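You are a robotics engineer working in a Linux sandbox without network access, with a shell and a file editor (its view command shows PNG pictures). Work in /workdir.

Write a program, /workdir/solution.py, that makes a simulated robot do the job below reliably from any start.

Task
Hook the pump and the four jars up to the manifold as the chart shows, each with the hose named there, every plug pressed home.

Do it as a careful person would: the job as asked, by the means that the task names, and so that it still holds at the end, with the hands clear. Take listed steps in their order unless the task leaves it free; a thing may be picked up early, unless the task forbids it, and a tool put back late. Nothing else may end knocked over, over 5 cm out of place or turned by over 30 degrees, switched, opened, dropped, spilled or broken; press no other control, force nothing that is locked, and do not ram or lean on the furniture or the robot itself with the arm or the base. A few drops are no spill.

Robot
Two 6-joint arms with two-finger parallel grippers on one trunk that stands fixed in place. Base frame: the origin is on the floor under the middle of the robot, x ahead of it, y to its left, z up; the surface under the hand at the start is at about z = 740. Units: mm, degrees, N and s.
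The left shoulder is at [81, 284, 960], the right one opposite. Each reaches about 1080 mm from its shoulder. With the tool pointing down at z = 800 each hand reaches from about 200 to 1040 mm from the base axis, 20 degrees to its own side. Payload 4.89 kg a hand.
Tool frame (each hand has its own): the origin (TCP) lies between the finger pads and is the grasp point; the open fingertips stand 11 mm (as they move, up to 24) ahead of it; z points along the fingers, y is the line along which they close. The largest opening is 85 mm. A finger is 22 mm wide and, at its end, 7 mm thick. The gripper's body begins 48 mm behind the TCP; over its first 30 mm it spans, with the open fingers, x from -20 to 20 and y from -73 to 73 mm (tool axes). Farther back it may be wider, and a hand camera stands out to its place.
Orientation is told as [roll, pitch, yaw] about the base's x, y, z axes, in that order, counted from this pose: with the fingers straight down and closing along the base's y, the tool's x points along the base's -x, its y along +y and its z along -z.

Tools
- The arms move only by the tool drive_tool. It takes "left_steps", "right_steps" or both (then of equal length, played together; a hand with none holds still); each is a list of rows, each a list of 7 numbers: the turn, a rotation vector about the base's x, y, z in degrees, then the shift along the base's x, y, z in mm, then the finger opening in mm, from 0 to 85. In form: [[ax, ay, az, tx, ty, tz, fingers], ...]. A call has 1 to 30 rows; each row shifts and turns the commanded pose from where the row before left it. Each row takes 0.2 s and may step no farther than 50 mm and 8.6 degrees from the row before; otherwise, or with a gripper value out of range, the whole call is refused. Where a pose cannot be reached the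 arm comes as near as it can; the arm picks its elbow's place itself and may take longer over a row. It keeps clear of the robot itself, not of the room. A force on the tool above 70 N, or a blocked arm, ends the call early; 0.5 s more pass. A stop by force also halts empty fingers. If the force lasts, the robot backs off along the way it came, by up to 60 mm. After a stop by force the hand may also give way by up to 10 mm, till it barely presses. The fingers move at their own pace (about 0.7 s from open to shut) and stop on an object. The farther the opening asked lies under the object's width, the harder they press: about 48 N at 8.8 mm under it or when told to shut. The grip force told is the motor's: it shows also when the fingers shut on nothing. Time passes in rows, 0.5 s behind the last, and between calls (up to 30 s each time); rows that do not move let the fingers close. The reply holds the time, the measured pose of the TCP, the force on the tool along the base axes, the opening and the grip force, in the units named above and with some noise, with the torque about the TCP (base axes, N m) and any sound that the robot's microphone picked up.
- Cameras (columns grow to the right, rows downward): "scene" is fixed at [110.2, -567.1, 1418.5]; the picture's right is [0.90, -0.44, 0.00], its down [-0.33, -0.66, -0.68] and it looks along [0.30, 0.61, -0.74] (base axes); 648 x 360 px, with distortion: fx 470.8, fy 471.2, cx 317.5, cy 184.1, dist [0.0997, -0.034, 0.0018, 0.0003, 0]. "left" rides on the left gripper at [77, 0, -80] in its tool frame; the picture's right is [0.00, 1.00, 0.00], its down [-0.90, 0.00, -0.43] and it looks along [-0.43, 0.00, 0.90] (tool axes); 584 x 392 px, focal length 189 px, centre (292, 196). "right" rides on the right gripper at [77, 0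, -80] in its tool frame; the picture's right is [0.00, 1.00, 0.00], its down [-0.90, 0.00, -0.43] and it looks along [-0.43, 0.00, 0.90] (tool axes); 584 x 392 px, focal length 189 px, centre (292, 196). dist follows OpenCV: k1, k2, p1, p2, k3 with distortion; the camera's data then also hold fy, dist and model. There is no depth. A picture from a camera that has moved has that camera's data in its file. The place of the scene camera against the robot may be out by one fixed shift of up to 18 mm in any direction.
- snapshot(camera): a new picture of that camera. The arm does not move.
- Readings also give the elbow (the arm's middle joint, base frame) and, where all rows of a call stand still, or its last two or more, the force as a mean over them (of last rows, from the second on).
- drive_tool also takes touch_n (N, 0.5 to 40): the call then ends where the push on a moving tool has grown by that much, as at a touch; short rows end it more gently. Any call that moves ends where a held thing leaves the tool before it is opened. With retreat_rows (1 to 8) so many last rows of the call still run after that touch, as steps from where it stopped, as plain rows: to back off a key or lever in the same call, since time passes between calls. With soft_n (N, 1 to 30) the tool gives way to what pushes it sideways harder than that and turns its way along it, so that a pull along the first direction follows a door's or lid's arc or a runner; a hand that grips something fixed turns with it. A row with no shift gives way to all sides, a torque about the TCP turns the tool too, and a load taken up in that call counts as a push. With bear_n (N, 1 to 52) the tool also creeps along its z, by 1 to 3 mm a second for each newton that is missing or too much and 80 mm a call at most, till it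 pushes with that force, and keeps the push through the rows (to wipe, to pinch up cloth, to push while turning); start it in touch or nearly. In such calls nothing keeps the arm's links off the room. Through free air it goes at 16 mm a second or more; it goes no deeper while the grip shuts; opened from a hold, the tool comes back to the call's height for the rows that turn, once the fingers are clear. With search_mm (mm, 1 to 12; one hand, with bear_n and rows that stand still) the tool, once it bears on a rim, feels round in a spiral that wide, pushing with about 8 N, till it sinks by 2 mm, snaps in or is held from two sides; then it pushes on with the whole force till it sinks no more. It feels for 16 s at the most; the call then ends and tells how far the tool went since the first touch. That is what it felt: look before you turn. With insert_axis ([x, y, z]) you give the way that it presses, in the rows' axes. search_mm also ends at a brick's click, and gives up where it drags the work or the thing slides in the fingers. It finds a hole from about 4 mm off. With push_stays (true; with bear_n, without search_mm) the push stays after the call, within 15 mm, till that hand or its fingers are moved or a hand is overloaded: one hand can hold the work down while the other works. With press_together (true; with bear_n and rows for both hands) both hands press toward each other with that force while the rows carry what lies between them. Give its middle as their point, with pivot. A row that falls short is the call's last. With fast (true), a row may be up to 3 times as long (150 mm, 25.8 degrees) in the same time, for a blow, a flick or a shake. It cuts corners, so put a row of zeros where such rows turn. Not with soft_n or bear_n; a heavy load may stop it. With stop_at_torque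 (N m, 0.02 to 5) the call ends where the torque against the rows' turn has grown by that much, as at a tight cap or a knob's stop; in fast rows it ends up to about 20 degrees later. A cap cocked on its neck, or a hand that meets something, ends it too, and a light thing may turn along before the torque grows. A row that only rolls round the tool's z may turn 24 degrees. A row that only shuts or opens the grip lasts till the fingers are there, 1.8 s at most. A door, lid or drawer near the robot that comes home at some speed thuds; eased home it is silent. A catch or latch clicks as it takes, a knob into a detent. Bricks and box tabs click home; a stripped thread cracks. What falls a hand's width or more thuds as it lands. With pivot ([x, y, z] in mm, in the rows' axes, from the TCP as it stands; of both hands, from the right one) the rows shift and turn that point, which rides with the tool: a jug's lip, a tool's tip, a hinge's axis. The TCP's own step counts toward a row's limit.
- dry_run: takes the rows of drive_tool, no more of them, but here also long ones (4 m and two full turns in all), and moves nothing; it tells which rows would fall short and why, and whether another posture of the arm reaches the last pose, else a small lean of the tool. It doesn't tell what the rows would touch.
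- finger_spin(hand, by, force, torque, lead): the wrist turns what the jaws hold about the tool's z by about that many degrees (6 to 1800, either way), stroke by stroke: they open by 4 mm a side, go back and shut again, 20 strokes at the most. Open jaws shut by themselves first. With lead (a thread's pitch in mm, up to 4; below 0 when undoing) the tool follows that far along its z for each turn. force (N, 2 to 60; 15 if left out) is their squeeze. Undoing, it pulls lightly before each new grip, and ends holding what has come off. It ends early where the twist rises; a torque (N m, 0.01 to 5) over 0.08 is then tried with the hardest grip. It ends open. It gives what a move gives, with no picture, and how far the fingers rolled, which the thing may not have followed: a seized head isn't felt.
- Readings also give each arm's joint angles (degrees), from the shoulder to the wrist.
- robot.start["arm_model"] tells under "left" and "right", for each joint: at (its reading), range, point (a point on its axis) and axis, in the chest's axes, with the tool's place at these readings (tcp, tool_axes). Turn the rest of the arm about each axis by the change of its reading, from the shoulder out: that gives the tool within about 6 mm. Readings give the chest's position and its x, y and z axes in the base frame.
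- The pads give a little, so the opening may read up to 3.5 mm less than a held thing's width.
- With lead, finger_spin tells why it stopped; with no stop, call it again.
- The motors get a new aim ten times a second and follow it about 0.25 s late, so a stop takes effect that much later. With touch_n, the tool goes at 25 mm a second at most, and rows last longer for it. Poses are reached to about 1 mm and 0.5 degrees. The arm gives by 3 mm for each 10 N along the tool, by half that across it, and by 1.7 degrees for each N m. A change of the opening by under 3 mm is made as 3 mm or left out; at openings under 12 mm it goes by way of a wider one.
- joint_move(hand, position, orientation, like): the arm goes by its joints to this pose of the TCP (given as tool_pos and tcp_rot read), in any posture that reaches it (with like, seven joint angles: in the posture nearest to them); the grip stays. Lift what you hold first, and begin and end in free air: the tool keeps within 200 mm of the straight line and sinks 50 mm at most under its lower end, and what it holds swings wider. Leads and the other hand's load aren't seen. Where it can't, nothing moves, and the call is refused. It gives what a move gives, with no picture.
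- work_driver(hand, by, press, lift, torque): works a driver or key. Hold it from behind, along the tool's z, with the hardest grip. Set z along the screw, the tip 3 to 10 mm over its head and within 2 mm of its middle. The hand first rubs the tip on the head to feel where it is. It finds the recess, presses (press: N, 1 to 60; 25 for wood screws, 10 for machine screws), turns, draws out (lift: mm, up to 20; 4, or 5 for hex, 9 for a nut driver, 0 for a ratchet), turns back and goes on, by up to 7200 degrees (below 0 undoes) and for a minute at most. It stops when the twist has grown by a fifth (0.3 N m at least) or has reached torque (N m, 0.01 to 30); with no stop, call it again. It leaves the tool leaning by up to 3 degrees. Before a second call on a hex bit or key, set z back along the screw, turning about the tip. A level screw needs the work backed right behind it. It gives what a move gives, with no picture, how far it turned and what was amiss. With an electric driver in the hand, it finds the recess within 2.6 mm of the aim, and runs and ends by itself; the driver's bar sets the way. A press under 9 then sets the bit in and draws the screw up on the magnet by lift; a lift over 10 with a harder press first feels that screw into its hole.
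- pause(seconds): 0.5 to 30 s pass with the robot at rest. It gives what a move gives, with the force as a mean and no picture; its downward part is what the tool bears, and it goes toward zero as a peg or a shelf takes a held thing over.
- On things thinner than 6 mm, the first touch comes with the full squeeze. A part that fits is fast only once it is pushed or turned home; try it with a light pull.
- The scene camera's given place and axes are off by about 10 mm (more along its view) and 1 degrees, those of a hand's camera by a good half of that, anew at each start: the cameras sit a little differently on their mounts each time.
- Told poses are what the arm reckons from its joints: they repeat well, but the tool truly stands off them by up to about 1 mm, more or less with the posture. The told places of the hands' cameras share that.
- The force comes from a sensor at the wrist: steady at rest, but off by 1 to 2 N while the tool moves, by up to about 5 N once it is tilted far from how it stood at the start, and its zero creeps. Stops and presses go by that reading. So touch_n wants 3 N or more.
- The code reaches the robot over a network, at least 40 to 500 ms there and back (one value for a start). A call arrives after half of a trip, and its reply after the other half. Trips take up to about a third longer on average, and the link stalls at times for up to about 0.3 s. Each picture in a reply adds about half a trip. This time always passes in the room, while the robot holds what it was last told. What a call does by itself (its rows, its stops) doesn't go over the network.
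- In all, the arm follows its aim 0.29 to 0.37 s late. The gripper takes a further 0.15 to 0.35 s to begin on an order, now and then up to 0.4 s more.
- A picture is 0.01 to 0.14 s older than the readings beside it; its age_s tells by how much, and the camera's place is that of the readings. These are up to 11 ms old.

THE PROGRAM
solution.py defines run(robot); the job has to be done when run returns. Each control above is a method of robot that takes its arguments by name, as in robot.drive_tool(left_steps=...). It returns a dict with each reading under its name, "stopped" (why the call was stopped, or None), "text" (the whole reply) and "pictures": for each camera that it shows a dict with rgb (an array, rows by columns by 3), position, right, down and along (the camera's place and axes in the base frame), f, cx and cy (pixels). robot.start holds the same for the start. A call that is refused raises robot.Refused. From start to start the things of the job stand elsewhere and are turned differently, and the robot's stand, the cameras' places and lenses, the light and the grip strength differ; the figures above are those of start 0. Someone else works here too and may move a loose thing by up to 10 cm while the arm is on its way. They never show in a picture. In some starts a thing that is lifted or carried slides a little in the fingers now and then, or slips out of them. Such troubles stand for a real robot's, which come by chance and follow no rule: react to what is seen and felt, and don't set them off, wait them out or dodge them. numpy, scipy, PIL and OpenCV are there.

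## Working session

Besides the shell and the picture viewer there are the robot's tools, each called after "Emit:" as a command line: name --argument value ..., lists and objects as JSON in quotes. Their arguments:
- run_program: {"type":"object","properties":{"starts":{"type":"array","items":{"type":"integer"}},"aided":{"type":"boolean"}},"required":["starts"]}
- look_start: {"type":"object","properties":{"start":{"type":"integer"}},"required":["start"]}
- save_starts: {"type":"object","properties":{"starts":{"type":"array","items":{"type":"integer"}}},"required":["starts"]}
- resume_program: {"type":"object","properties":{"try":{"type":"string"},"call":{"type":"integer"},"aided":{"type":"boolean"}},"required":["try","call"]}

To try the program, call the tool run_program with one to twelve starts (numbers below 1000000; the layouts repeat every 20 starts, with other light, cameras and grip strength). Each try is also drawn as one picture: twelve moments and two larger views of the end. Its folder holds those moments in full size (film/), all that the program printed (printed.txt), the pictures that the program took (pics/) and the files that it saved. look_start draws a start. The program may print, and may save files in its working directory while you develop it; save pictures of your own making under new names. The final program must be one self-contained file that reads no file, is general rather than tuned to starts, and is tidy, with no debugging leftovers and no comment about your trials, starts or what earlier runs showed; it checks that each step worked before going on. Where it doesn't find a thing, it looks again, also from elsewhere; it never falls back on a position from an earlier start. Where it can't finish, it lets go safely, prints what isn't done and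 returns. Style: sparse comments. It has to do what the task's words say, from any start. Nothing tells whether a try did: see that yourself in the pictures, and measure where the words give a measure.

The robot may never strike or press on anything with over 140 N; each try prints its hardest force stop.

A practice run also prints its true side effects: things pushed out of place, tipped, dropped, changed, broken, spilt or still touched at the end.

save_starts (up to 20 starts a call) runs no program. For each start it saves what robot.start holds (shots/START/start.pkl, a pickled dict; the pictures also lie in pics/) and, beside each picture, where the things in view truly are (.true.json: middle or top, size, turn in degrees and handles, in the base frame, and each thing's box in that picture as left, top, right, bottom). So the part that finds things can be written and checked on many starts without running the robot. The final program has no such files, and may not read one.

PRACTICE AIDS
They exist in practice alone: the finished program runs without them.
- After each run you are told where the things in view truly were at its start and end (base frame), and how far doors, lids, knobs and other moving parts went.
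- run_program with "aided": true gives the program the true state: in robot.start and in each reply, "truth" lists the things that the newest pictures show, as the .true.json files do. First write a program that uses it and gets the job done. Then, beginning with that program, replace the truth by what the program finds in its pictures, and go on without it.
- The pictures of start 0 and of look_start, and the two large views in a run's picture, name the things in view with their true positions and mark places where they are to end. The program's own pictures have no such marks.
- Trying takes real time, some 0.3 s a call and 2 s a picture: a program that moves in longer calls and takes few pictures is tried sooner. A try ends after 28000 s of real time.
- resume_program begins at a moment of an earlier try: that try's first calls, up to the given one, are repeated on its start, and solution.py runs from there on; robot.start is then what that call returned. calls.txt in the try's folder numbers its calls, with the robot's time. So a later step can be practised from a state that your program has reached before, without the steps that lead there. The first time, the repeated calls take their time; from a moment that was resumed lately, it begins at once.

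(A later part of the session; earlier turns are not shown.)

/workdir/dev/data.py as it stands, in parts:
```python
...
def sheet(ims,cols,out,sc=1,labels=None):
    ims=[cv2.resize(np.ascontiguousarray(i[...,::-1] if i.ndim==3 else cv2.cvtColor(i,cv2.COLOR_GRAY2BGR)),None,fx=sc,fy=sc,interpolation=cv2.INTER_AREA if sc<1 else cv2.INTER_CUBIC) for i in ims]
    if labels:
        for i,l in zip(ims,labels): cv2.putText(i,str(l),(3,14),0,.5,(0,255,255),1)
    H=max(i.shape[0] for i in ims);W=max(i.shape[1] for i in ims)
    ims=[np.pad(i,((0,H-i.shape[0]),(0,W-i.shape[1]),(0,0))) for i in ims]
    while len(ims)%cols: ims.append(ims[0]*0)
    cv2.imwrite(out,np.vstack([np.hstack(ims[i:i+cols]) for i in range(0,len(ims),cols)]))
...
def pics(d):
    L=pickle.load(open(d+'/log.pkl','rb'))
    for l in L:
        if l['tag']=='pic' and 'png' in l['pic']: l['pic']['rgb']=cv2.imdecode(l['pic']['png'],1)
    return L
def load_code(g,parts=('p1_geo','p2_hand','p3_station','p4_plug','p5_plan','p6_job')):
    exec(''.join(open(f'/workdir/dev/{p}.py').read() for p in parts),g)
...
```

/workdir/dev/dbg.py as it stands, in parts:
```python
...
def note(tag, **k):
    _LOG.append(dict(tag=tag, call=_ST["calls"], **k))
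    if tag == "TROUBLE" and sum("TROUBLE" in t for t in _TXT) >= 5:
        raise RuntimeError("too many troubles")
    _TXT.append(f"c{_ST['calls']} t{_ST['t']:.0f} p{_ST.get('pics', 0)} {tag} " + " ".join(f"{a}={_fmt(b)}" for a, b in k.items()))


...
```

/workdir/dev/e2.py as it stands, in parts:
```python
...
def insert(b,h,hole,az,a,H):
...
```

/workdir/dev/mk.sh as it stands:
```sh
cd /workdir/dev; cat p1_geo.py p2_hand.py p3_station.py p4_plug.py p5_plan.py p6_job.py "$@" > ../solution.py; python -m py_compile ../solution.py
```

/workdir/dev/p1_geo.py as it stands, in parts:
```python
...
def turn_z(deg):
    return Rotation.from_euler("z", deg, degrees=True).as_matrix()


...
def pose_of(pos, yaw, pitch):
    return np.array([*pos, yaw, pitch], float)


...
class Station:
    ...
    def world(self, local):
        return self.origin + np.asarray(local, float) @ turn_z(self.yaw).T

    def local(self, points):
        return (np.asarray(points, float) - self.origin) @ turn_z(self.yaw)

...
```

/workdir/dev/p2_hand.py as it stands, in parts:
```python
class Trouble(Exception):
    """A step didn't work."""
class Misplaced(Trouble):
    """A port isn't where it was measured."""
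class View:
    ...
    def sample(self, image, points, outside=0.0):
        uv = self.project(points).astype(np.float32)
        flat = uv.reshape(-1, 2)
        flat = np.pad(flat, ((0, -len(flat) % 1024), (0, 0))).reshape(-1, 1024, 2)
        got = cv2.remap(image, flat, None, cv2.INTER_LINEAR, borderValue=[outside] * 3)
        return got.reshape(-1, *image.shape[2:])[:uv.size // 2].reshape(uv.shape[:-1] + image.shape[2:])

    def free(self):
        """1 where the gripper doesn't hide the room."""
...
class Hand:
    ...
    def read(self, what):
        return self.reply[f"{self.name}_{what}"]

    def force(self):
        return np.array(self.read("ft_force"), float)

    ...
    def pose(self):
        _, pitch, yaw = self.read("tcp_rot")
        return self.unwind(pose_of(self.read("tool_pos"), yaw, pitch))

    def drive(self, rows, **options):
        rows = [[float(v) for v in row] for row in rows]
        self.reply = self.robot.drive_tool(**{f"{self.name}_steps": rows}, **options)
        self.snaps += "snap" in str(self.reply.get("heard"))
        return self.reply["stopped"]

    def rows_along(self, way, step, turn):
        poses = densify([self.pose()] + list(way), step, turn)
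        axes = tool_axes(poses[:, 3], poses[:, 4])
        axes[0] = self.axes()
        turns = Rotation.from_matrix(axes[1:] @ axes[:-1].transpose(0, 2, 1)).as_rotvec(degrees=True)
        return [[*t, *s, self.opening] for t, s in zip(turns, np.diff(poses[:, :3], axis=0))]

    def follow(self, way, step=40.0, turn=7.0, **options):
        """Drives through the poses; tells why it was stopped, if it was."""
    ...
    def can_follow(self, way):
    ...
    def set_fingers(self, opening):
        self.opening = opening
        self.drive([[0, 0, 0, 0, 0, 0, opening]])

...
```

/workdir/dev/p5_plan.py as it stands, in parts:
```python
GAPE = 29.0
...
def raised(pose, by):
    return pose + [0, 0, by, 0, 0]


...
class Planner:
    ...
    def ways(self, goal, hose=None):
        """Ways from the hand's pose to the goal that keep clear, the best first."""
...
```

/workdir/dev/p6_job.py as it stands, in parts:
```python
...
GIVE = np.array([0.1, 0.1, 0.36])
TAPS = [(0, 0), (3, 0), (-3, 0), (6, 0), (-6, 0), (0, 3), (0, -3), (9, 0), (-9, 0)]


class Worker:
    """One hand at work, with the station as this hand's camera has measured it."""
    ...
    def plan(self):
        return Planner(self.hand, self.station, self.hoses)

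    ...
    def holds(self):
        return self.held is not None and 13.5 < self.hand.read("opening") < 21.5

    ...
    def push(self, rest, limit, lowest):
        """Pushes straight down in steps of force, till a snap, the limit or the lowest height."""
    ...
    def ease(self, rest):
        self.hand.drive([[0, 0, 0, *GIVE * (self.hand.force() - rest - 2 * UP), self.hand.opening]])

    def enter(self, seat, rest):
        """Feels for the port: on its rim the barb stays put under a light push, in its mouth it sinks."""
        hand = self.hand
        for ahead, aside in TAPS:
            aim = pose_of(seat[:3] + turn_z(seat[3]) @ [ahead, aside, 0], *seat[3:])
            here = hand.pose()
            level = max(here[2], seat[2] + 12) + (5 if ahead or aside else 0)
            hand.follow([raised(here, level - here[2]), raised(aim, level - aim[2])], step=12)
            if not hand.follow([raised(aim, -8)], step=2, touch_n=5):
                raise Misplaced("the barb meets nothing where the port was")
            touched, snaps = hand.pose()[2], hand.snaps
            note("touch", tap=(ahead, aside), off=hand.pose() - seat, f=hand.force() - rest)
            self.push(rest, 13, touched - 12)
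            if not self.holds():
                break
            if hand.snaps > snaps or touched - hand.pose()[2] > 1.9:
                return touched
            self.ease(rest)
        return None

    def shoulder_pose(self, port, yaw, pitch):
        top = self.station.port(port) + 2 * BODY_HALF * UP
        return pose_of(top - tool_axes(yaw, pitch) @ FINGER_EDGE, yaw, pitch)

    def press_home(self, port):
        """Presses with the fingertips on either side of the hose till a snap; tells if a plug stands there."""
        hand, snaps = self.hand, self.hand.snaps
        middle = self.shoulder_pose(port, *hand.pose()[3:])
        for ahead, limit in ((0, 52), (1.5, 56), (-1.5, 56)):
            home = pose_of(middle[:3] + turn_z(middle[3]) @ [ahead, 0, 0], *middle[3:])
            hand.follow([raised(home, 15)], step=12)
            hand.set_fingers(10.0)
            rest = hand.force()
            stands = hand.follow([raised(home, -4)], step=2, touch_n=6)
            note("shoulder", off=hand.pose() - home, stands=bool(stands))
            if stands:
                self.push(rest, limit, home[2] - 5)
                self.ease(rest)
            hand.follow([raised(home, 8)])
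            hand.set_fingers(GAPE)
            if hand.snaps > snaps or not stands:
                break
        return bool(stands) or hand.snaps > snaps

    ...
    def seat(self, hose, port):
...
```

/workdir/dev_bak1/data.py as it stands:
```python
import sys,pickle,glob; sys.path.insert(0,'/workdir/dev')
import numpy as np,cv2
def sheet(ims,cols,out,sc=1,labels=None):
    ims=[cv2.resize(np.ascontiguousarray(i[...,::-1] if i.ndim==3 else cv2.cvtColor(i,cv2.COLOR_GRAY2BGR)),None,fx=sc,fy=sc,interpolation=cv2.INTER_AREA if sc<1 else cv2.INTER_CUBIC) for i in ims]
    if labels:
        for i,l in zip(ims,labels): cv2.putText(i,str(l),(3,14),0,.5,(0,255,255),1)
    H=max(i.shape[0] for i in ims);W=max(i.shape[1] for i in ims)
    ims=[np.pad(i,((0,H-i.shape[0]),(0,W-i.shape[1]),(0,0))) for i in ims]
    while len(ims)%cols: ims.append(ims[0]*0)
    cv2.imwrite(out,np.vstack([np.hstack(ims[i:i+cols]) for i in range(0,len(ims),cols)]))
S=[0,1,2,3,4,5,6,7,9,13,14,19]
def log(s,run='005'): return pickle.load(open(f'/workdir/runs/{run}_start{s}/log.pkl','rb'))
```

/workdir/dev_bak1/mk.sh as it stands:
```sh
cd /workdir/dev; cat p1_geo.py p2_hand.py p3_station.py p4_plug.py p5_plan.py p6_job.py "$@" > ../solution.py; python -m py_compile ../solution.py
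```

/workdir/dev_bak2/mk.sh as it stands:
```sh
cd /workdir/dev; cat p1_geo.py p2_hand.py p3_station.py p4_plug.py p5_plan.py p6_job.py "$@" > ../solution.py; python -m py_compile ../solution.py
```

```bash
cd /workdir; cat > dev/t_sh.py <<'E'
import glob,re,sys,numpy as np
rows=[]
for d in sorted(glob.glob('runs/01[1-9]_start*')+glob.glob('runs/02*_start*')):
    try: L=open(d+'/notes.txt').read().splitlines()
    except: continue
    port=None
    for i,l in enumerate(L):
        m=re.search(r' seat port=(.*?) turn=(\S+) pitch=(\S+)',l)
        if m: port=m.group(1); pitch=float(m.group(3)); n=0
        m=re.search(r' shoulder off=\[(.*?)\] stands=(\S+)',l)
        if m:
            n+=1
            z=float(m.group(1).split(',')[2]); pr=[]
            for k in L[i+1:]:
                mm=re.search(r' press off=\[(.*?)\] f=\[(.*?)\] heard=(\S+)',k)
                if not mm: break
                pr.append((round(float(mm.group(1).split(',')[2])-5,1),float(mm.group(2).split(',')[2]),mm.group(3)))
            sn=next((p for p in pr if 'snap' in p[2]),None)
            rows.append((d[5:],port,n,pitch,z,sn,pr))
print(len(rows))
ok=[r for r in rows if r[5]]
print('touch',np.percentile([r[4] for r in ok],[0,5,50,95,100]).round(1))
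print('snap z',np.percentile([r[5][0] for r in ok],[0,5,50,95,100]).round(1))
print('last z',np.percentile([r[6][-1][0] for r in ok],[0,5,50,95,100]).round(1))
print('max f',np.percentile([max(p[1] for p in r[6]) for r in ok],[0,5,25,50,75,90,95,100]).round(1))
for r in rows:
    if not r[5] or r[2]>1 or max(p[1] for p in r[6])>50: print(r[0],r[1],r[2],r[3],r[4],[(p[0],round(p[1]))+(('S',) if 'snap' in p[2] else ()) for p in r[6]])
E
python dev/t_sh.py
```

```text
68
touch [3.7 4.5 6.3 7.4 9.1]
snap z [-0.9 -0.7  0.8  2.1  2.9]
last z [-0.9 -0.7  0.8  2.1  2.9]
max f [22.6 27.1 31.4 37.6 42.2 47.5 48.5 53.6]
012_start33 pump 1 -50.0 7.1 [(6.7, 13), (5.0, 23), (4.4, 36), (4.0, 46), (4.0, 59)]
012_start33 pump 2 -50.0 4.5 [(4.0, 12), (0.2, 16, 'S'), (-0.5, 28)]
013_start106 CORN port 1 -40.0 6.7 [(6.1, 12), (5.8, 22), (5.4, 32), (5.1, 43), (4.4, 55)]
013_start106 CORN port 2 -40.0 5.9 [(4.9, 10), (4.7, 20), (-3.5, 10), (-3.5, 23), (-3.8, 33), (-10.8, 25)]
013_start106 CORN port 3 -40.0 -2.4 []
013_start106 CORN port 1 -55.0 6.0 [(5.5, 11), (5.1, 23), (4.6, 35), (3.9, 47), (1.5, 52), (0.1, 54, 'S')]
013_start110 pump 1 -40.0 7.0 [(5.9, 14), (5.7, 27), (5.3, 40), (2.5, 45), (1.3, 52, 'S')]
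013_start112 pump 1 -45.0 8.5 [(7.5, 13), (6.4, 24), (5.8, 35), (5.3, 49), (5.1, 60)]
013_start112 pump 2 -45.0 7.0 [(6.2, 12), (5.8, 26), (2.1, 26, 'S')]
013_start116 APPLE port 1 -45.0 4.6 [(4.3, 8), (4.0, 16), (3.5, 26), (3.3, 34), (2.7, 42), (2.5, 51), (2.4, 56)]
013_start118 peas jar 1 -50.0 8.9 [(8.4, 9), (7.8, 18), (7.3, 26), (6.7, 32), (5.9, 41), (-17.1, 1)]
013_start118 peas jar 2 -50.0 5.7 [(5.4, 9), (4.9, 18), (4.1, 28), (4.0, 36), (-0.2, 36, 'S')]
013_start119 pump 1 -45.0 6.0 [(5.5, 13), (4.9, 25), (4.4, 36), (4.0, 50), (3.9, 56)]
013_start119 pump 2 -45.0 5.7 [(5.3, 14), (4.7, 26), (0.1, 26, 'S')]
```

```bash
cd /workdir; grep -v " travel \| dry " runs/013_start116/notes.txt | sed -n '/port=APPLE port turn/,/seated/p' | cut -c1-160 | tail -12; cd dev; python - <<'E'
s=open('p6_job.py').read()
a=s.index('    def enter(self'); b=s.index('    def shoulder_pose')
s=s[:a]+'''    def enter(self, seat, rest):
        """Feels for the port: on its rim the barb stays put under a light push, in its mouth it sinks or sticks."""
        hand = self.hand
        for ahead, aside in TAPS:
            aim = pose_of(seat[:3] + turn_z(seat[3]) @ [ahead, aside, 0], *seat[3:])
            hand.follow([raised(aim, hand.pose()[2] - aim[2])], step=12)
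            if not hand.follow([raised(aim, -8)], step=2, touch_n=5):
                raise Misplaced("the barb meets nothing where the port was")
            touched, snaps = hand.pose()[2], hand.snaps
            note("touch", tap=(ahead, aside), off=hand.pose() - seat, f=hand.force() - rest)
            self.push(rest, 13, touched - 12)
            if not self.holds():
                break
            sunk, height = touched - hand.pose()[2], hand.pose()[2] - seat[2]
            if hand.snaps > snaps or sunk > (0.7 if height < 9 else 1.9):
                return touched
            self.ease(rest)
            tugged = hand.follow([raised(hand.pose(), max(17 - height, 5))], step=2, touch_n=6)
            note("tug", stopped=tugged, f=hand.force() - rest, height=hand.pose()[2] - seat[2])
            if tugged or (hand.force() - rest)[2] < -3:
                return touched
        return None

'''+s[b:]
s=s.replace("(0, 3), (0, -3), (9, 0), (-9, 0)]","(0, 3), (0, -3),\n        (4, 3), (4, -3), (-4, 3), (-4, -3), (9, 0), (-9, 0)]")
s=s.replace("""                self.push(rest, limit, home[2] - 5)
                self.ease(rest)
            hand.follow([raised(home, 8)])
            hand.set_fingers(GAPE)
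""","""                self.push(rest, limit, home[2] - 2.5)
                self.ease(rest)
            hand.set_fingers(GAPE)
            hand.follow([raised(home, 8)])
""")
open('p6_job.py','w').write(s)
E
sed -i 's/round(float(mm.group(1).split(.,.)\[2\])-5,1)/round(float(mm.group(1).split(",")[2])-(5 if d<"runs\/014" else 2.5),1)/' t_sh.py; grep -n "2.5" t_sh.py | head -2; sh mk.sh dbg.py
```

```text
c320 t471 p60 press off=[411.8, 111.9, 8.1] f=[-0.6, -4.0, 14.8] heard=None
c321 t472 p60 press off=[411.6, 111.8, 7.1] f=[-1.0, -3.0, 22.1] heard=None
c322 t474 p60 press off=[411.4, 111.8, 5.4] f=[-2.5, -3.8, 29.2] heard=None
c327 t481 p60 shoulder off=[-0.2, -0.1, 4.6, 0.2, -0.2] stands=True
c328 t482 p60 press off=[419.9, 111.7, 9.3] f=[0.6, -0.2, 7.9] heard=None
c329 t484 p60 press off=[419.8, 111.7, 9.0] f=[0.2, 0.9, 16.0] heard=None
c330 t484 p60 press off=[419.6, 112.7, 8.5] f=[-2.7, -1.8, 25.7] heard=None
c331 t486 p60 press off=[419.5, 112.8, 8.3] f=[-0.7, -0.4, 34.1] heard=None
c332 t487 p60 press off=[419.4, 112.9, 7.7] f=[-0.2, -1.8, 42.0] heard=None
c333 t488 p60 press off=[419.2, 113.0, 7.5] f=[-0.5, -2.9, 51.1] heard=None
c334 t489 p60 press off=[419.1, 113.1, 7.4] f=[-0.4, -3.5, 56.3] heard=None
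c339 t497 p61 seated port=APPLE port stands=True snapped=True pic=False
17:                pr.append((round(float(mm.group(1).split(",")[2])-(5 if d<"runs/014" else 2.5),1),float(mm.group(2).split(',')[2]),mm.group(3)))
```

Emit:
run_program --starts '[112,106,121,122,123,125,132,138]'

```text
start 112: the program ran to its end; ended at 692 s after 435 calls; force stops 0; side effects: none; picture: runs/014_start112/film.png
truly, at the start (base frame, mm): black hose middle [498.0, 561.0, 753.0]; black hose plug middle [393.0, 574.0, 756.0], turned 40.0 degrees; black hose plug middle [396.0, 536.0, 756.0], turned -34.0 degrees; yellow hose middle [527.0, 639.0, 752.0]; yellow hose plug middle [389.0, 650.0, 756.0], turned 17.0 degrees; yellow hose plug middle [391.0, 612.0, 756.0], turned -10.0 degrees; red hose middle [536.0, -80.0, 752.0]; red hose plug middle [398.0, -61.0, 756.0], turned 10.0 degrees; red hose plug middle [398.0, -99.0, 756.0], turned -10.0 degrees; blue hose middle [536.0, -159.0, 752.0]; blue hose plug middle [398.0, -139.0, 756.0], turned 10.0 degrees; blue hose plug middle [398.0, -177.0, 756.0], turned -13.0 degrees; green hose middle [536.0, -1.0, 752.0]; green hose plug middle [398.0, 17.0, 756.0], turned 13.0 degrees; green hose plug middle [398.0, -21.0, 756.0], turned -11.0 degrees; peas jar with adapter middle [604.0, 131.0, 825.0], turned -90.0 degrees
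truly, at the end (base frame, mm): black hose middle [499.0, 357.0, 907.0]; black hose plug middle [490.0, 415.0, 820.0], turned 123.0 degrees; black hose plug middle [479.0, 320.0, 792.0], turned -141.0 degrees; yellow hose middle [506.0, 330.0, 902.0]; yellow hose plug middle [479.0, 164.0, 792.0], turned 123.0 degrees; yellow hose plug middle [604.0, 419.0, 905.0], turned -107.0 degrees; red hose middle [541.0, 349.0, 946.0]; red hose plug middle [479.0, 268.0, 792.0], turned -169.0 degrees; red hose plug middle [604.0, 323.0, 904.0], turned -71.0 degrees; blue hose middle [511.0, 236.0, 909.0]; blue hose plug middle [479.0, 112.0, 792.0], turned -180.0 degrees; blue hose plug middle [604.0, 227.0, 904.0], turned 0.0 degrees; green hose middle [593.0, 187.0, 903.0]; green hose plug middle [479.0, 216.0, 792.0], turned -179.0 degrees; green hose plug middle [604.0, 131.0, 904.0], turned -20.0 degrees
All ten plugs have snapped home.
troubles []

start 106: the program ran to its end; ended at 711 s after 471 calls; force stops 0; side effects: none; picture: runs/014_start106/film.png
truly, at the start (base frame, mm): black hose middle [414.0, 550.0, 753.0]; black hose plug middle [309.0, 560.0, 756.0], turned 42.0 degrees; black hose plug middle [312.0, 522.0, 756.0], turned -32.0 degrees; yellow hose middle [441.0, 629.0, 752.0]; yellow hose plug middle [302.0, 636.0, 756.0], turned 19.0 degrees; yellow hose plug middle [305.0, 598.0, 756.0], turned -8.0 degrees; red hose middle [453.0, -94.0, 752.0]; red hose plug middle [314.0, -75.0, 756.0], turned 9.0 degrees; red hose plug middle [314.0, -113.0, 756.0], turned -10.0 degrees; blue hose middle [452.0, -173.0, 752.0]; blue hose plug middle [314.0, -153.0, 756.0], turned 10.0 degrees; blue hose plug middle [314.0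, -191.0, 756.0], turned -13.0 degrees; green hose middle [453.0, -15.0, 752.0]; green hose plug middle [315.0, 3.0, 756.0], turned 13.0 degrees; green hose plug middle [315.0, -35.0, 756.0], turned -11.0 degrees; peas jar with adapter middle [504.0, 131.0, 825.0], turned -90.0 degrees
truly, at the end (base frame, mm): black hose middle [398.0, 359.0, 908.0]; black hose plug middle [390.0, 415.0, 820.0], turned 131.0 degrees; black hose plug middle [379.0, 320.0, 792.0], turned -122.0 degrees; yellow hose middle [407.0, 331.0, 904.0]; yellow hose plug middle [379.0, 164.0, 792.0], turned 142.0 degrees; red hose middle [443.0, 352.0, 939.0]; red hose plug middle [379.0, 268.0, 792.0], turned -173.0 degrees; red hose plug middle [504.0, 323.0, 904.0], turned -70.0 degrees; blue hose middle [411.0, 237.0, 907.0]; blue hose plug middle [379.0, 112.0, 792.0], turned -179.0 degrees; blue hose plug middle [504.0, 227.0, 904.0], turned 0.0 degrees; green hose middle [458.0, 200.0, 917.0]; green hose plug middle [379.0, 216.0, 792.0], turned 179.0 degrees; green hose plug middle [504.0, 132.0, 904.0], turned -20.0 degrees
All ten plugs have snapped home.
troubles []

start 121: the program ran to its end; ended at 593 s after 413 calls; force stops 0; side effects: none; picture: runs/014_start121/film.png
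truly, at the start (base frame, mm): black hose middle [463.0, 495.0, 753.0]; black hose plug middle [358.0, 509.0, 756.0], turned 40.0 degrees; black hose plug middle [360.0, 471.0, 756.0], turned -35.0 degrees; yellow hose middle [493.0, 573.0, 752.0]; yellow hose plug middle [354.0, 585.0, 756.0], turned 16.0 degrees; yellow hose plug middle [356.0, 547.0, 756.0], turned -11.0 degrees; red hose middle [481.0, -139.0, 752.0]; red hose plug middle [342.0, -121.0, 756.0], turned 10.0 degrees; red hose plug middle [343.0, -159.0, 756.0], turned -9.0 degrees; blue hose middle [481.0, -218.0, 752.0]; blue hose plug middle [343.0, -199.0, 756.0], turned 11.0 degrees; blue hose plug middle [343.0, -237.0, 756.0], turned -13.0 degrees; green hose middle [480.0, -60.0, 752.0]; green hose plug middle [342.0, -43.0, 756.0], turned 14.0 degrees; green hose plug middle [342.0, -81.0, 756.0], turned -10.0 degrees; corn jar with adapter middle [532.0, 367.0, 825.0], turned -85.0 degrees
truly, at the end (base frame, mm): black hose middle [436.0, 295.0, 907.0]; black hose plug middle [419.0, 353.0, 821.0], turned 124.0 degrees; black hose plug middle [417.0, 258.0, 792.0], turned -146.0 degrees; yellow hose middle [446.0, 268.0, 910.0]; yellow hose plug middle [431.0, 103.0, 792.0], turned 127.0 degrees; yellow hose plug middle [533.0, 367.0, 904.0], turned -104.0 degrees; red hose middle [478.0, 291.0, 943.0]; red hose plug middle [421.0, 206.0, 792.0], turned -175.0 degrees; red hose plug middle [541.0, 272.0, 904.0], turned -65.0 degrees; blue hose middle [530.0, 155.0, 884.0]; blue hose plug middle [435.0, 51.0, 792.0], turned -175.0 degrees; blue hose plug middle [549.0, 177.0, 904.0], turned 5.0 degrees; green hose middle [515.0, 143.0, 902.0]; green hose plug middle [426.0,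 154.0, 792.0], turned -175.0 degrees; green hose plug middle [558.0, 81.0, 904.0], turned -15.0 degrees
All ten plugs have snapped home.
troubles []

start 122: the program ran to its end; ended at 570 s after 419 calls; force stops 0; side effects: none; picture: runs/014_start122/film.png
truly, at the start (base frame, mm): black hose middle [419.0, 601.0, 753.0]; black hose plug middle [315.0, 617.0, 756.0], turned 38.0 degrees; black hose plug middle [316.0, 579.0, 756.0], turned -36.0 degrees; yellow hose middle [451.0, 677.0, 752.0]; yellow hose plug middle [313.0, 693.0, 756.0], turned 15.0 degrees; yellow hose plug middle [314.0, 655.0, 756.0], turned -12.0 degrees; red hose middle [455.0, -32.0, 752.0]; red hose plug middle [316.0, -23.0, 756.0], turned 14.0 degrees; red hose plug middle [318.0, -61.0, 756.0], turned -6.0 degrees; blue hose middle [460.0, -111.0, 752.0]; blue hose plug middle [321.0, -101.0, 756.0], turned 14.0 degrees; blue hose plug middle [324.0, -139.0, 756.0], turned -9.0 degrees; green hose middle [449.0, 47.0, 752.0]; green hose plug middle [310.0, 55.0, 756.0], turned 17.0 degrees; green hose plug middle [313.0, 17.0, 756.0], turned -7.0 degrees; peas jar with adapter middle [504.0, 181.0, 825.0], turned -90.0 degrees
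truly, at the end (base frame, mm): black hose middle [396.0, 410.0, 908.0]; black hose plug middle [390.0, 465.0, 820.0], turned 132.0 degrees; black hose plug middle [379.0, 370.0, 792.0], turned -112.0 degrees; yellow hose middle [409.0, 381.0, 904.0]; yellow hose plug middle [379.0, 214.0, 792.0], turned 151.0 degrees; yellow hose plug middle [504.0, 469.0, 904.0], turned -109.0 degrees; red hose middle [441.0, 408.0, 934.0]; red hose plug middle [379.0, 318.0, 792.0], turned -159.0 degrees; red hose plug middle [505.0, 373.0, 904.0], turned -69.0 degrees; blue hose middle [482.0, 258.0, 881.0]; blue hose plug middle [379.0, 162.0, 792.0], turned 179.0 degrees; blue hose plug middle [504.0, 277.0, 904.0], turned -1.0 degrees; green hose middle [499.0, 236.0, 897.0]; green hose plug middle [379.0, 266.0, 793.0], turned -179.0 degrees; green hose plug middle [504.0, 181.0, 904.0], turned -20.0 degrees
All ten plugs have snapped home.
troubles []

start 123: the program ran to its end; ended at 610 s after 461 calls; force stops 0; side effects: none; picture: runs/014_start123/film.png
truly, at the start (base frame, mm): black hose middle [429.0, 496.0, 753.0]; black hose plug middle [326.0, 519.0, 756.0], turned 35.0 degrees; black hose plug middle [324.0, 481.0, 756.0], turned -39.0 degrees; yellow hose middle [465.0, 571.0, 752.0]; yellow hose plug middle [328.0, 595.0, 756.0], turned 12.0 degrees; yellow hose plug middle [327.0, 557.0, 756.0], turned -15.0 degrees; red hose middle [492.0, -163.0, 752.0]; red hose plug middle [360.0, -116.0, 756.0], turned -2.0 degrees; red hose plug middle [352.0, -153.0, 756.0], turned -22.0 degrees; blue hose middle [475.0, -240.0, 752.0]; blue hose plug middle [344.0, -192.0, 756.0], turned -1.0 degrees; blue hose plug middle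 [336.0, -229.0, 756.0], turned -25.0 degrees; green hose middle [507.0, -85.0, 752.0]; green hose plug middle [376.0, -39.0, 756.0], turned 1.0 degrees; green hose plug middle [368.0, -77.0, 756.0], turned -22.0 degrees; corn jar with adapter middle [537.0, 368.0, 825.0], turned -90.0 degrees
truly, at the end (base frame, mm): black hose middle [438.0, 305.0, 906.0]; black hose plug middle [423.0, 364.0, 820.0], turned 121.0 degrees; black hose plug middle [412.0, 269.0, 792.0], turned -141.0 degrees; yellow hose middle [443.0, 268.0, 908.0]; yellow hose plug middle [413.0, 113.0, 792.0], turned 121.0 degrees; yellow hose plug middle [537.0, 368.0, 905.0], turned -108.0 degrees; red hose middle [527.0, 265.0, 902.0]; red hose plug middle [412.0, 217.0, 792.0], turned 179.0 degrees; red hose plug middle [537.0, 272.0, 904.0], turned -11.0 degrees; blue hose middle [446.0, 187.0, 902.0]; blue hose plug middle [413.0, 61.0, 792.0], turned 179.0 degrees; blue hose plug middle [537.0, 176.0, 905.0], turned -1.0 degrees; green hose middle [495.0, 150.0, 921.0]; green hose plug middle [412.0, 165.0, 793.0], turned -180.0 degrees; green hose plug middle [537.0, 80.0, 904.0], turned -20.0 degrees
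All ten plugs have snapped home.
troubles []

start 125: the program ran to its end; ended at 698 s after 392 calls; force stops 0; side effects: none; picture: runs/014_start125/film.png
truly, at the start (base frame, mm): black hose middle [430.0, 505.0, 753.0]; black hose plug middle [325.0, 520.0, 756.0], turned 39.0 degrees; black hose plug middle [327.0, 482.0, 756.0], turned -35.0 degrees; yellow hose middle [460.0, 583.0, 752.0]; yellow hose plug middle [322.0, 596.0, 756.0], turned 16.0 degrees; yellow hose plug middle [324.0, 558.0, 756.0], turned -11.0 degrees; red hose middle [435.0, -122.0, 752.0]; red hose plug middle [296.0, -113.0, 756.0], turned 14.0 degrees; red hose plug middle [299.0, -151.0, 756.0], turned -6.0 degrees; blue hose middle [441.0, -201.0, 752.0]; blue hose plug middle [302.0, -191.0, 756.0], turned 15.0 degrees; blue hose plug middle [305.0, -229.0, 756.0], turned -9.0 degrees; green hose middle [429.0, -43.0, 752.0]; green hose plug middle [290.0, -35.0, 756.0], turned 17.0 degrees; green hose plug middle [293.0, -73.0, 756.0], turned -7.0 degrees; peas jar with adapter middle [511.0, 80.0, 825.0], turned -90.0 degrees
truly, at the end (base frame, mm): black hose middle [392.0, 307.0, 909.0]; black hose plug middle [398.0, 364.0, 820.0], turned 119.0 degrees; black hose plug middle [387.0, 269.0, 792.0], turned -141.0 degrees; yellow hose middle [412.0, 275.0, 905.0]; yellow hose plug middle [387.0, 114.0, 792.0], turned 122.0 degrees; yellow hose plug middle [512.0, 368.0, 904.0], turned -108.0 degrees; red hose middle [430.0, 287.0, 958.0]; red hose plug middle [387.0, 217.0, 792.0], turned 180.0 degrees; red hose plug middle [512.0, 272.0, 904.0], turned -70.0 degrees; blue hose middle [419.0, 185.0, 909.0]; blue hose plug middle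 [386.0, 62.0, 792.0], turned 180.0 degrees; blue hose plug middle [511.0, 176.0, 904.0], turned -1.0 degrees; green hose middle [500.0, 148.0, 918.0]; green hose plug middle [387.0, 165.0, 792.0], turned 180.0 degrees; green hose plug middle [510.0, 80.0, 904.0], turned -20.0 degrees
All ten plugs have snapped home.
troubles []

start 132: the program ran to its end; ended at 599 s after 413 calls; force stops 0; side effects: none; picture: runs/014_start132/film.png
truly, at the start (base frame, mm): black hose middle [498.0, 561.0, 753.0]; black hose plug middle [393.0, 574.0, 756.0], turned 40.0 degrees; black hose plug middle [396.0, 536.0, 756.0], turned -34.0 degrees; yellow hose middle [527.0, 639.0, 752.0]; yellow hose plug middle [389.0, 650.0, 756.0], turned 17.0 degrees; yellow hose plug middle [391.0, 612.0, 756.0], turned -10.0 degrees; red hose middle [536.0, -80.0, 752.0]; red hose plug middle [398.0, -61.0, 756.0], turned 10.0 degrees; red hose plug middle [398.0, -99.0, 756.0], turned -10.0 degrees; blue hose middle [536.0, -159.0, 752.0]; blue hose plug middle [398.0, -139.0, 756.0], turned 10.0 degrees; blue hose plug middle [398.0, -177.0, 756.0], turned -13.0 degrees; green hose middle [536.0, -1.0, 752.0]; green hose plug middle [398.0, 17.0, 756.0], turned 13.0 degrees; green hose plug middle [398.0, -21.0, 756.0], turned -11.0 degrees; peas jar with adapter middle [604.0, 131.0, 825.0], turned -90.0 degrees
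truly, at the end (base frame, mm): black hose middle [484.0, 357.0, 909.0]; black hose plug middle [490.0, 415.0, 820.0], turned 120.0 degrees; black hose plug middle [479.0, 320.0, 792.0], turned -142.0 degrees; yellow hose middle [504.0, 329.0, 903.0]; yellow hose plug middle [479.0, 164.0, 792.0], turned 126.0 degrees; yellow hose plug middle [604.0, 419.0, 904.0], turned -108.0 degrees; red hose middle [523.0, 349.0, 950.0]; red hose plug middle [479.0, 268.0, 792.0], turned -170.0 degrees; red hose plug middle [604.0, 323.0, 904.0], turned -62.0 degrees; blue hose middle [511.0, 235.0, 909.0]; blue hose plug middle [479.0, 112.0, 792.0], turned 176.0 degrees; blue hose plug middle [604.0, 227.0, 904.0], turned 0.0 degrees; green hose middle [593.0, 187.0, 904.0]; green hose plug middle [479.0, 216.0, 792.0], turned 179.0 degrees; green hose plug middle [604.0, 131.0, 904.0], turned -24.0 degrees
All ten plugs have snapped home.
troubles []

start 138: the program ran to its end; ended at 650 s after 475 calls; force stops 0; side effects: none; picture: runs/014_start138/film.png
truly, at the start (base frame, mm): black hose middle [524.0, 523.0, 753.0]; black hose plug middle [419.0, 523.0, 756.0], turned 47.0 degrees; black hose plug middle [425.0, 485.0, 756.0], turned -27.0 degrees; yellow hose middle [544.0, 603.0, 752.0]; yellow hose plug middle [405.0, 598.0, 756.0], turned 24.0 degrees; yellow hose plug middle [412.0, 560.0, 756.0], turned -4.0 degrees; red hose middle [543.0, -162.0, 752.0]; red hose plug middle [410.0, -118.0, 756.0], turned -1.0 degrees; red hose plug middle [403.0, -156.0, 756.0], turned -20.0 degrees; blue hose middle [528.0, -239.0, 752.0]; blue hose plug middle [396.0, -195.0, 756.0], turned 0.0 degrees; blue hose plug middle [389.0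, -232.0, 756.0], turned -24.0 degrees; green hose middle [557.0, -84.0, 752.0]; green hose plug middle [424.0, -41.0, 756.0], turned 3.0 degrees; green hose plug middle [417.0, -79.0, 756.0], turned -21.0 degrees; peas jar with adapter middle [586.0, 79.0, 825.0], turned -90.0 degrees
truly, at the end (base frame, mm): black hose middle [468.0, 307.0, 909.0]; black hose plug middle [474.0, 364.0, 820.0], turned 119.0 degrees; black hose plug middle [463.0, 269.0, 792.0], turned -151.0 degrees; yellow hose middle [487.0, 272.0, 912.0]; yellow hose plug middle [462.0, 114.0, 792.0], turned 122.0 degrees; yellow hose plug middle [588.0, 367.0, 905.0], turned -108.0 degrees; red hose middle [504.0, 279.0, 962.0]; red hose plug middle [462.0, 217.0, 792.0], turned 175.0 degrees; red hose plug middle [588.0, 272.0, 904.0], turned -12.0 degrees; blue hose middle [492.0, 184.0, 908.0]; blue hose plug middle [462.0, 61.0, 792.0], turned -180.0 degrees; blue hose plug middle [587.0, 176.0, 904.0], turned 0.0 degrees; green hose middle [540.0, 148.0, 923.0]; green hose plug middle [462.0, 165.0, 792.0], turned 180.0 degrees; green hose plug middle [586.0, 79.0, 904.0], turned -23.0 degrees
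All ten plugs have snapped home.
troubles []
```

```bash
cd /workdir; ls shots | tr '\n' ' '; python - <<'E'
import sys; sys.path.insert(0,'dev')
from data import *
g={}; load_code(g)
import glob,re
seen={}
for d in sorted(glob.glob('runs/01[1-4]_start*')):
    s=int(d.split('start')[1])%20
    seen[s]=d
print(sorted(seen))
ims=[];labs=[];ims2=[]
for s,d in sorted(seen.items()):
    L=pics(d)
    cal=[l for l in L if l['tag']=='calibrated']
    st=g['Station'](cal[0]['origin'],cal[0]['yaw'])
    P=[l for l in L if l['tag']=='pic' and l['call']<=cal[0]['call']]
    best=None
    # chart plane: slope=(120-x)*0.876+z*0.482=0
    u,v=np.meshgrid(np.arange(230,-310,-1.7),np.arange(340,0,-1.7))
    pts=st.world(np.stack([135+v*0.482,u,v*0.876],-1))
    u2,v2=np.meshgrid(np.arange(80,-200,-0.88),np.arange(-40,-105,-0.88))
    pts2=st.world(np.stack([v2,u2,0*u2+44],-1))
    sc=[]
    for l in P:
        V=g['View'](l['pic'],l['pose'],l['op'],cal[0]['fix'])
        f=V.sample(V.free(),pts).mean()
        sc.append((f/np.linalg.norm(V.eye-pts[100,150]),V.sample(V.free(),pts2).mean()/np.linalg.norm(V.eye-pts2[30,150]),V))
    a=max(sc,key=lambda t:t[0])[2]; b=max(sc,key=lambda t:t[1])[2]
    A=a.sample(a.rgb,pts); B=b.sample(b.rgb,pts2)
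    w=min(A.shape[1],B.shape[1])
    ims.append(np.vstack([A[:,:w],B[:,:w]])); labs.append(s)
sheet(ims,5,'/workdir/charts_check.png',1,labs)
E
```

```text
0 1 10 11 12 13 14 15 16 17 18 19 2 3 4 5 6 7 8 9 [0, 1, 2, 3, 4, 5, 6, 7, 8, 9, 10, 11, 12, 13, 14, 15, 16, 17, 18, 19]
```

View /workdir/charts_check.png

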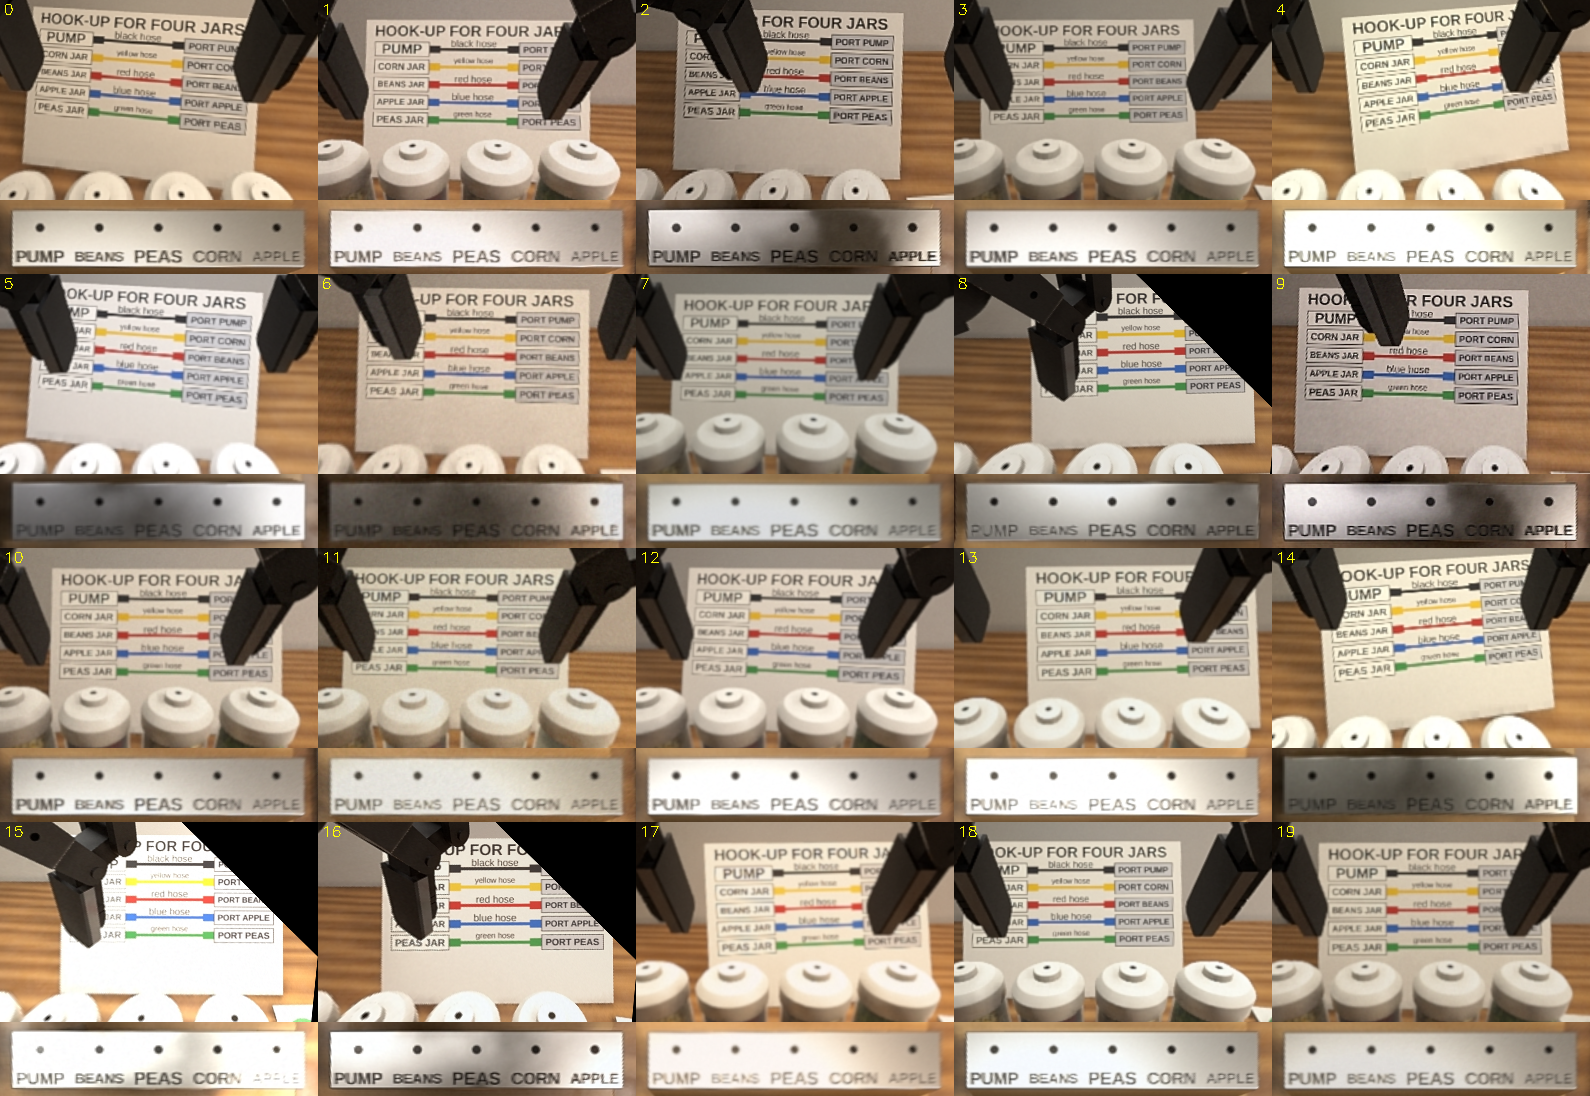

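```bash
cd /workdir; python - <<'E'
import json,glob,numpy as np
for s in range(20):
    J={}
    for f in glob.glob(f'shots/{s}/pics/*.true.json'):
        t=json.load(open(f)); t=t if isinstance(t,list) else t.get('things',t)
        for o in t:
            if 'jar' in o['name']: J[o['name'].split()[0]]=o.get('middle')
    print(s,[k for k in sorted(J,key=lambda k:-J[k][1])],end='; ')
E
cat > dev/inj.py <<'E'


_rng = None
_seat, _travel = Worker.seat, Worker.travel
_INJ = {"n": 0}


def _inj_travel(self, goal, hose=None, then=()):
    global _rng
    if hose is None or not then:
        return _travel(self, goal, hose, then)
    if _rng is None:
        _rng = np.random.default_rng(int(abs(self.station.origin[0] * 1000)))
        _INJ["at"] = set(_rng.choice(12, 3, replace=False))
    for way in self.plan().ways(goal, hose)[:5]:
        if self.hand.can_follow(way + list(then)):
            _INJ["n"] += 1
            if _INJ["n"] - 1 not in _INJ["at"]:
                break
            rows = self.hand.rows_along(way, 18.0, 5.0)
            rows = rows[:int(_rng.uniform(0.05, 1.0) * len(rows)) + 1]
            for i in range(0, len(rows), 30):
                self.hand.drive(rows[i:i + 30])
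            self.hand.set_fingers(45.0)
            self.hand.drive([[0, 0, 0, 0, 0, 0, 45.0]] * 4)
            self.hand.set_fingers(0.0)
            note("INJECT", colour=hose.colour, seated=hose.seated, at=self.station.local(self.hand.pose()[:3]), opening=self.hand.read("opening"))
            if self.holds():
                break
            raise Trouble("injected drop")
    return _travel(self, goal, hose, then)


Worker.travel = _inj_travel
E
cd dev; sed 's/>= 5:/>= 12:/; s/\]\[:5\])/][:12])/; s/t\[:70\]/t[:60]/' dbg.py > dbg12.py; sh mk.sh dbg12.py inj.py
```

```text
Traceback (most recent call last):
  File "<stdin>", line 8, in <module>
  File "<stdin>", line 8, in <lambda>
TypeError: 'NoneType' object is not subscriptable
```

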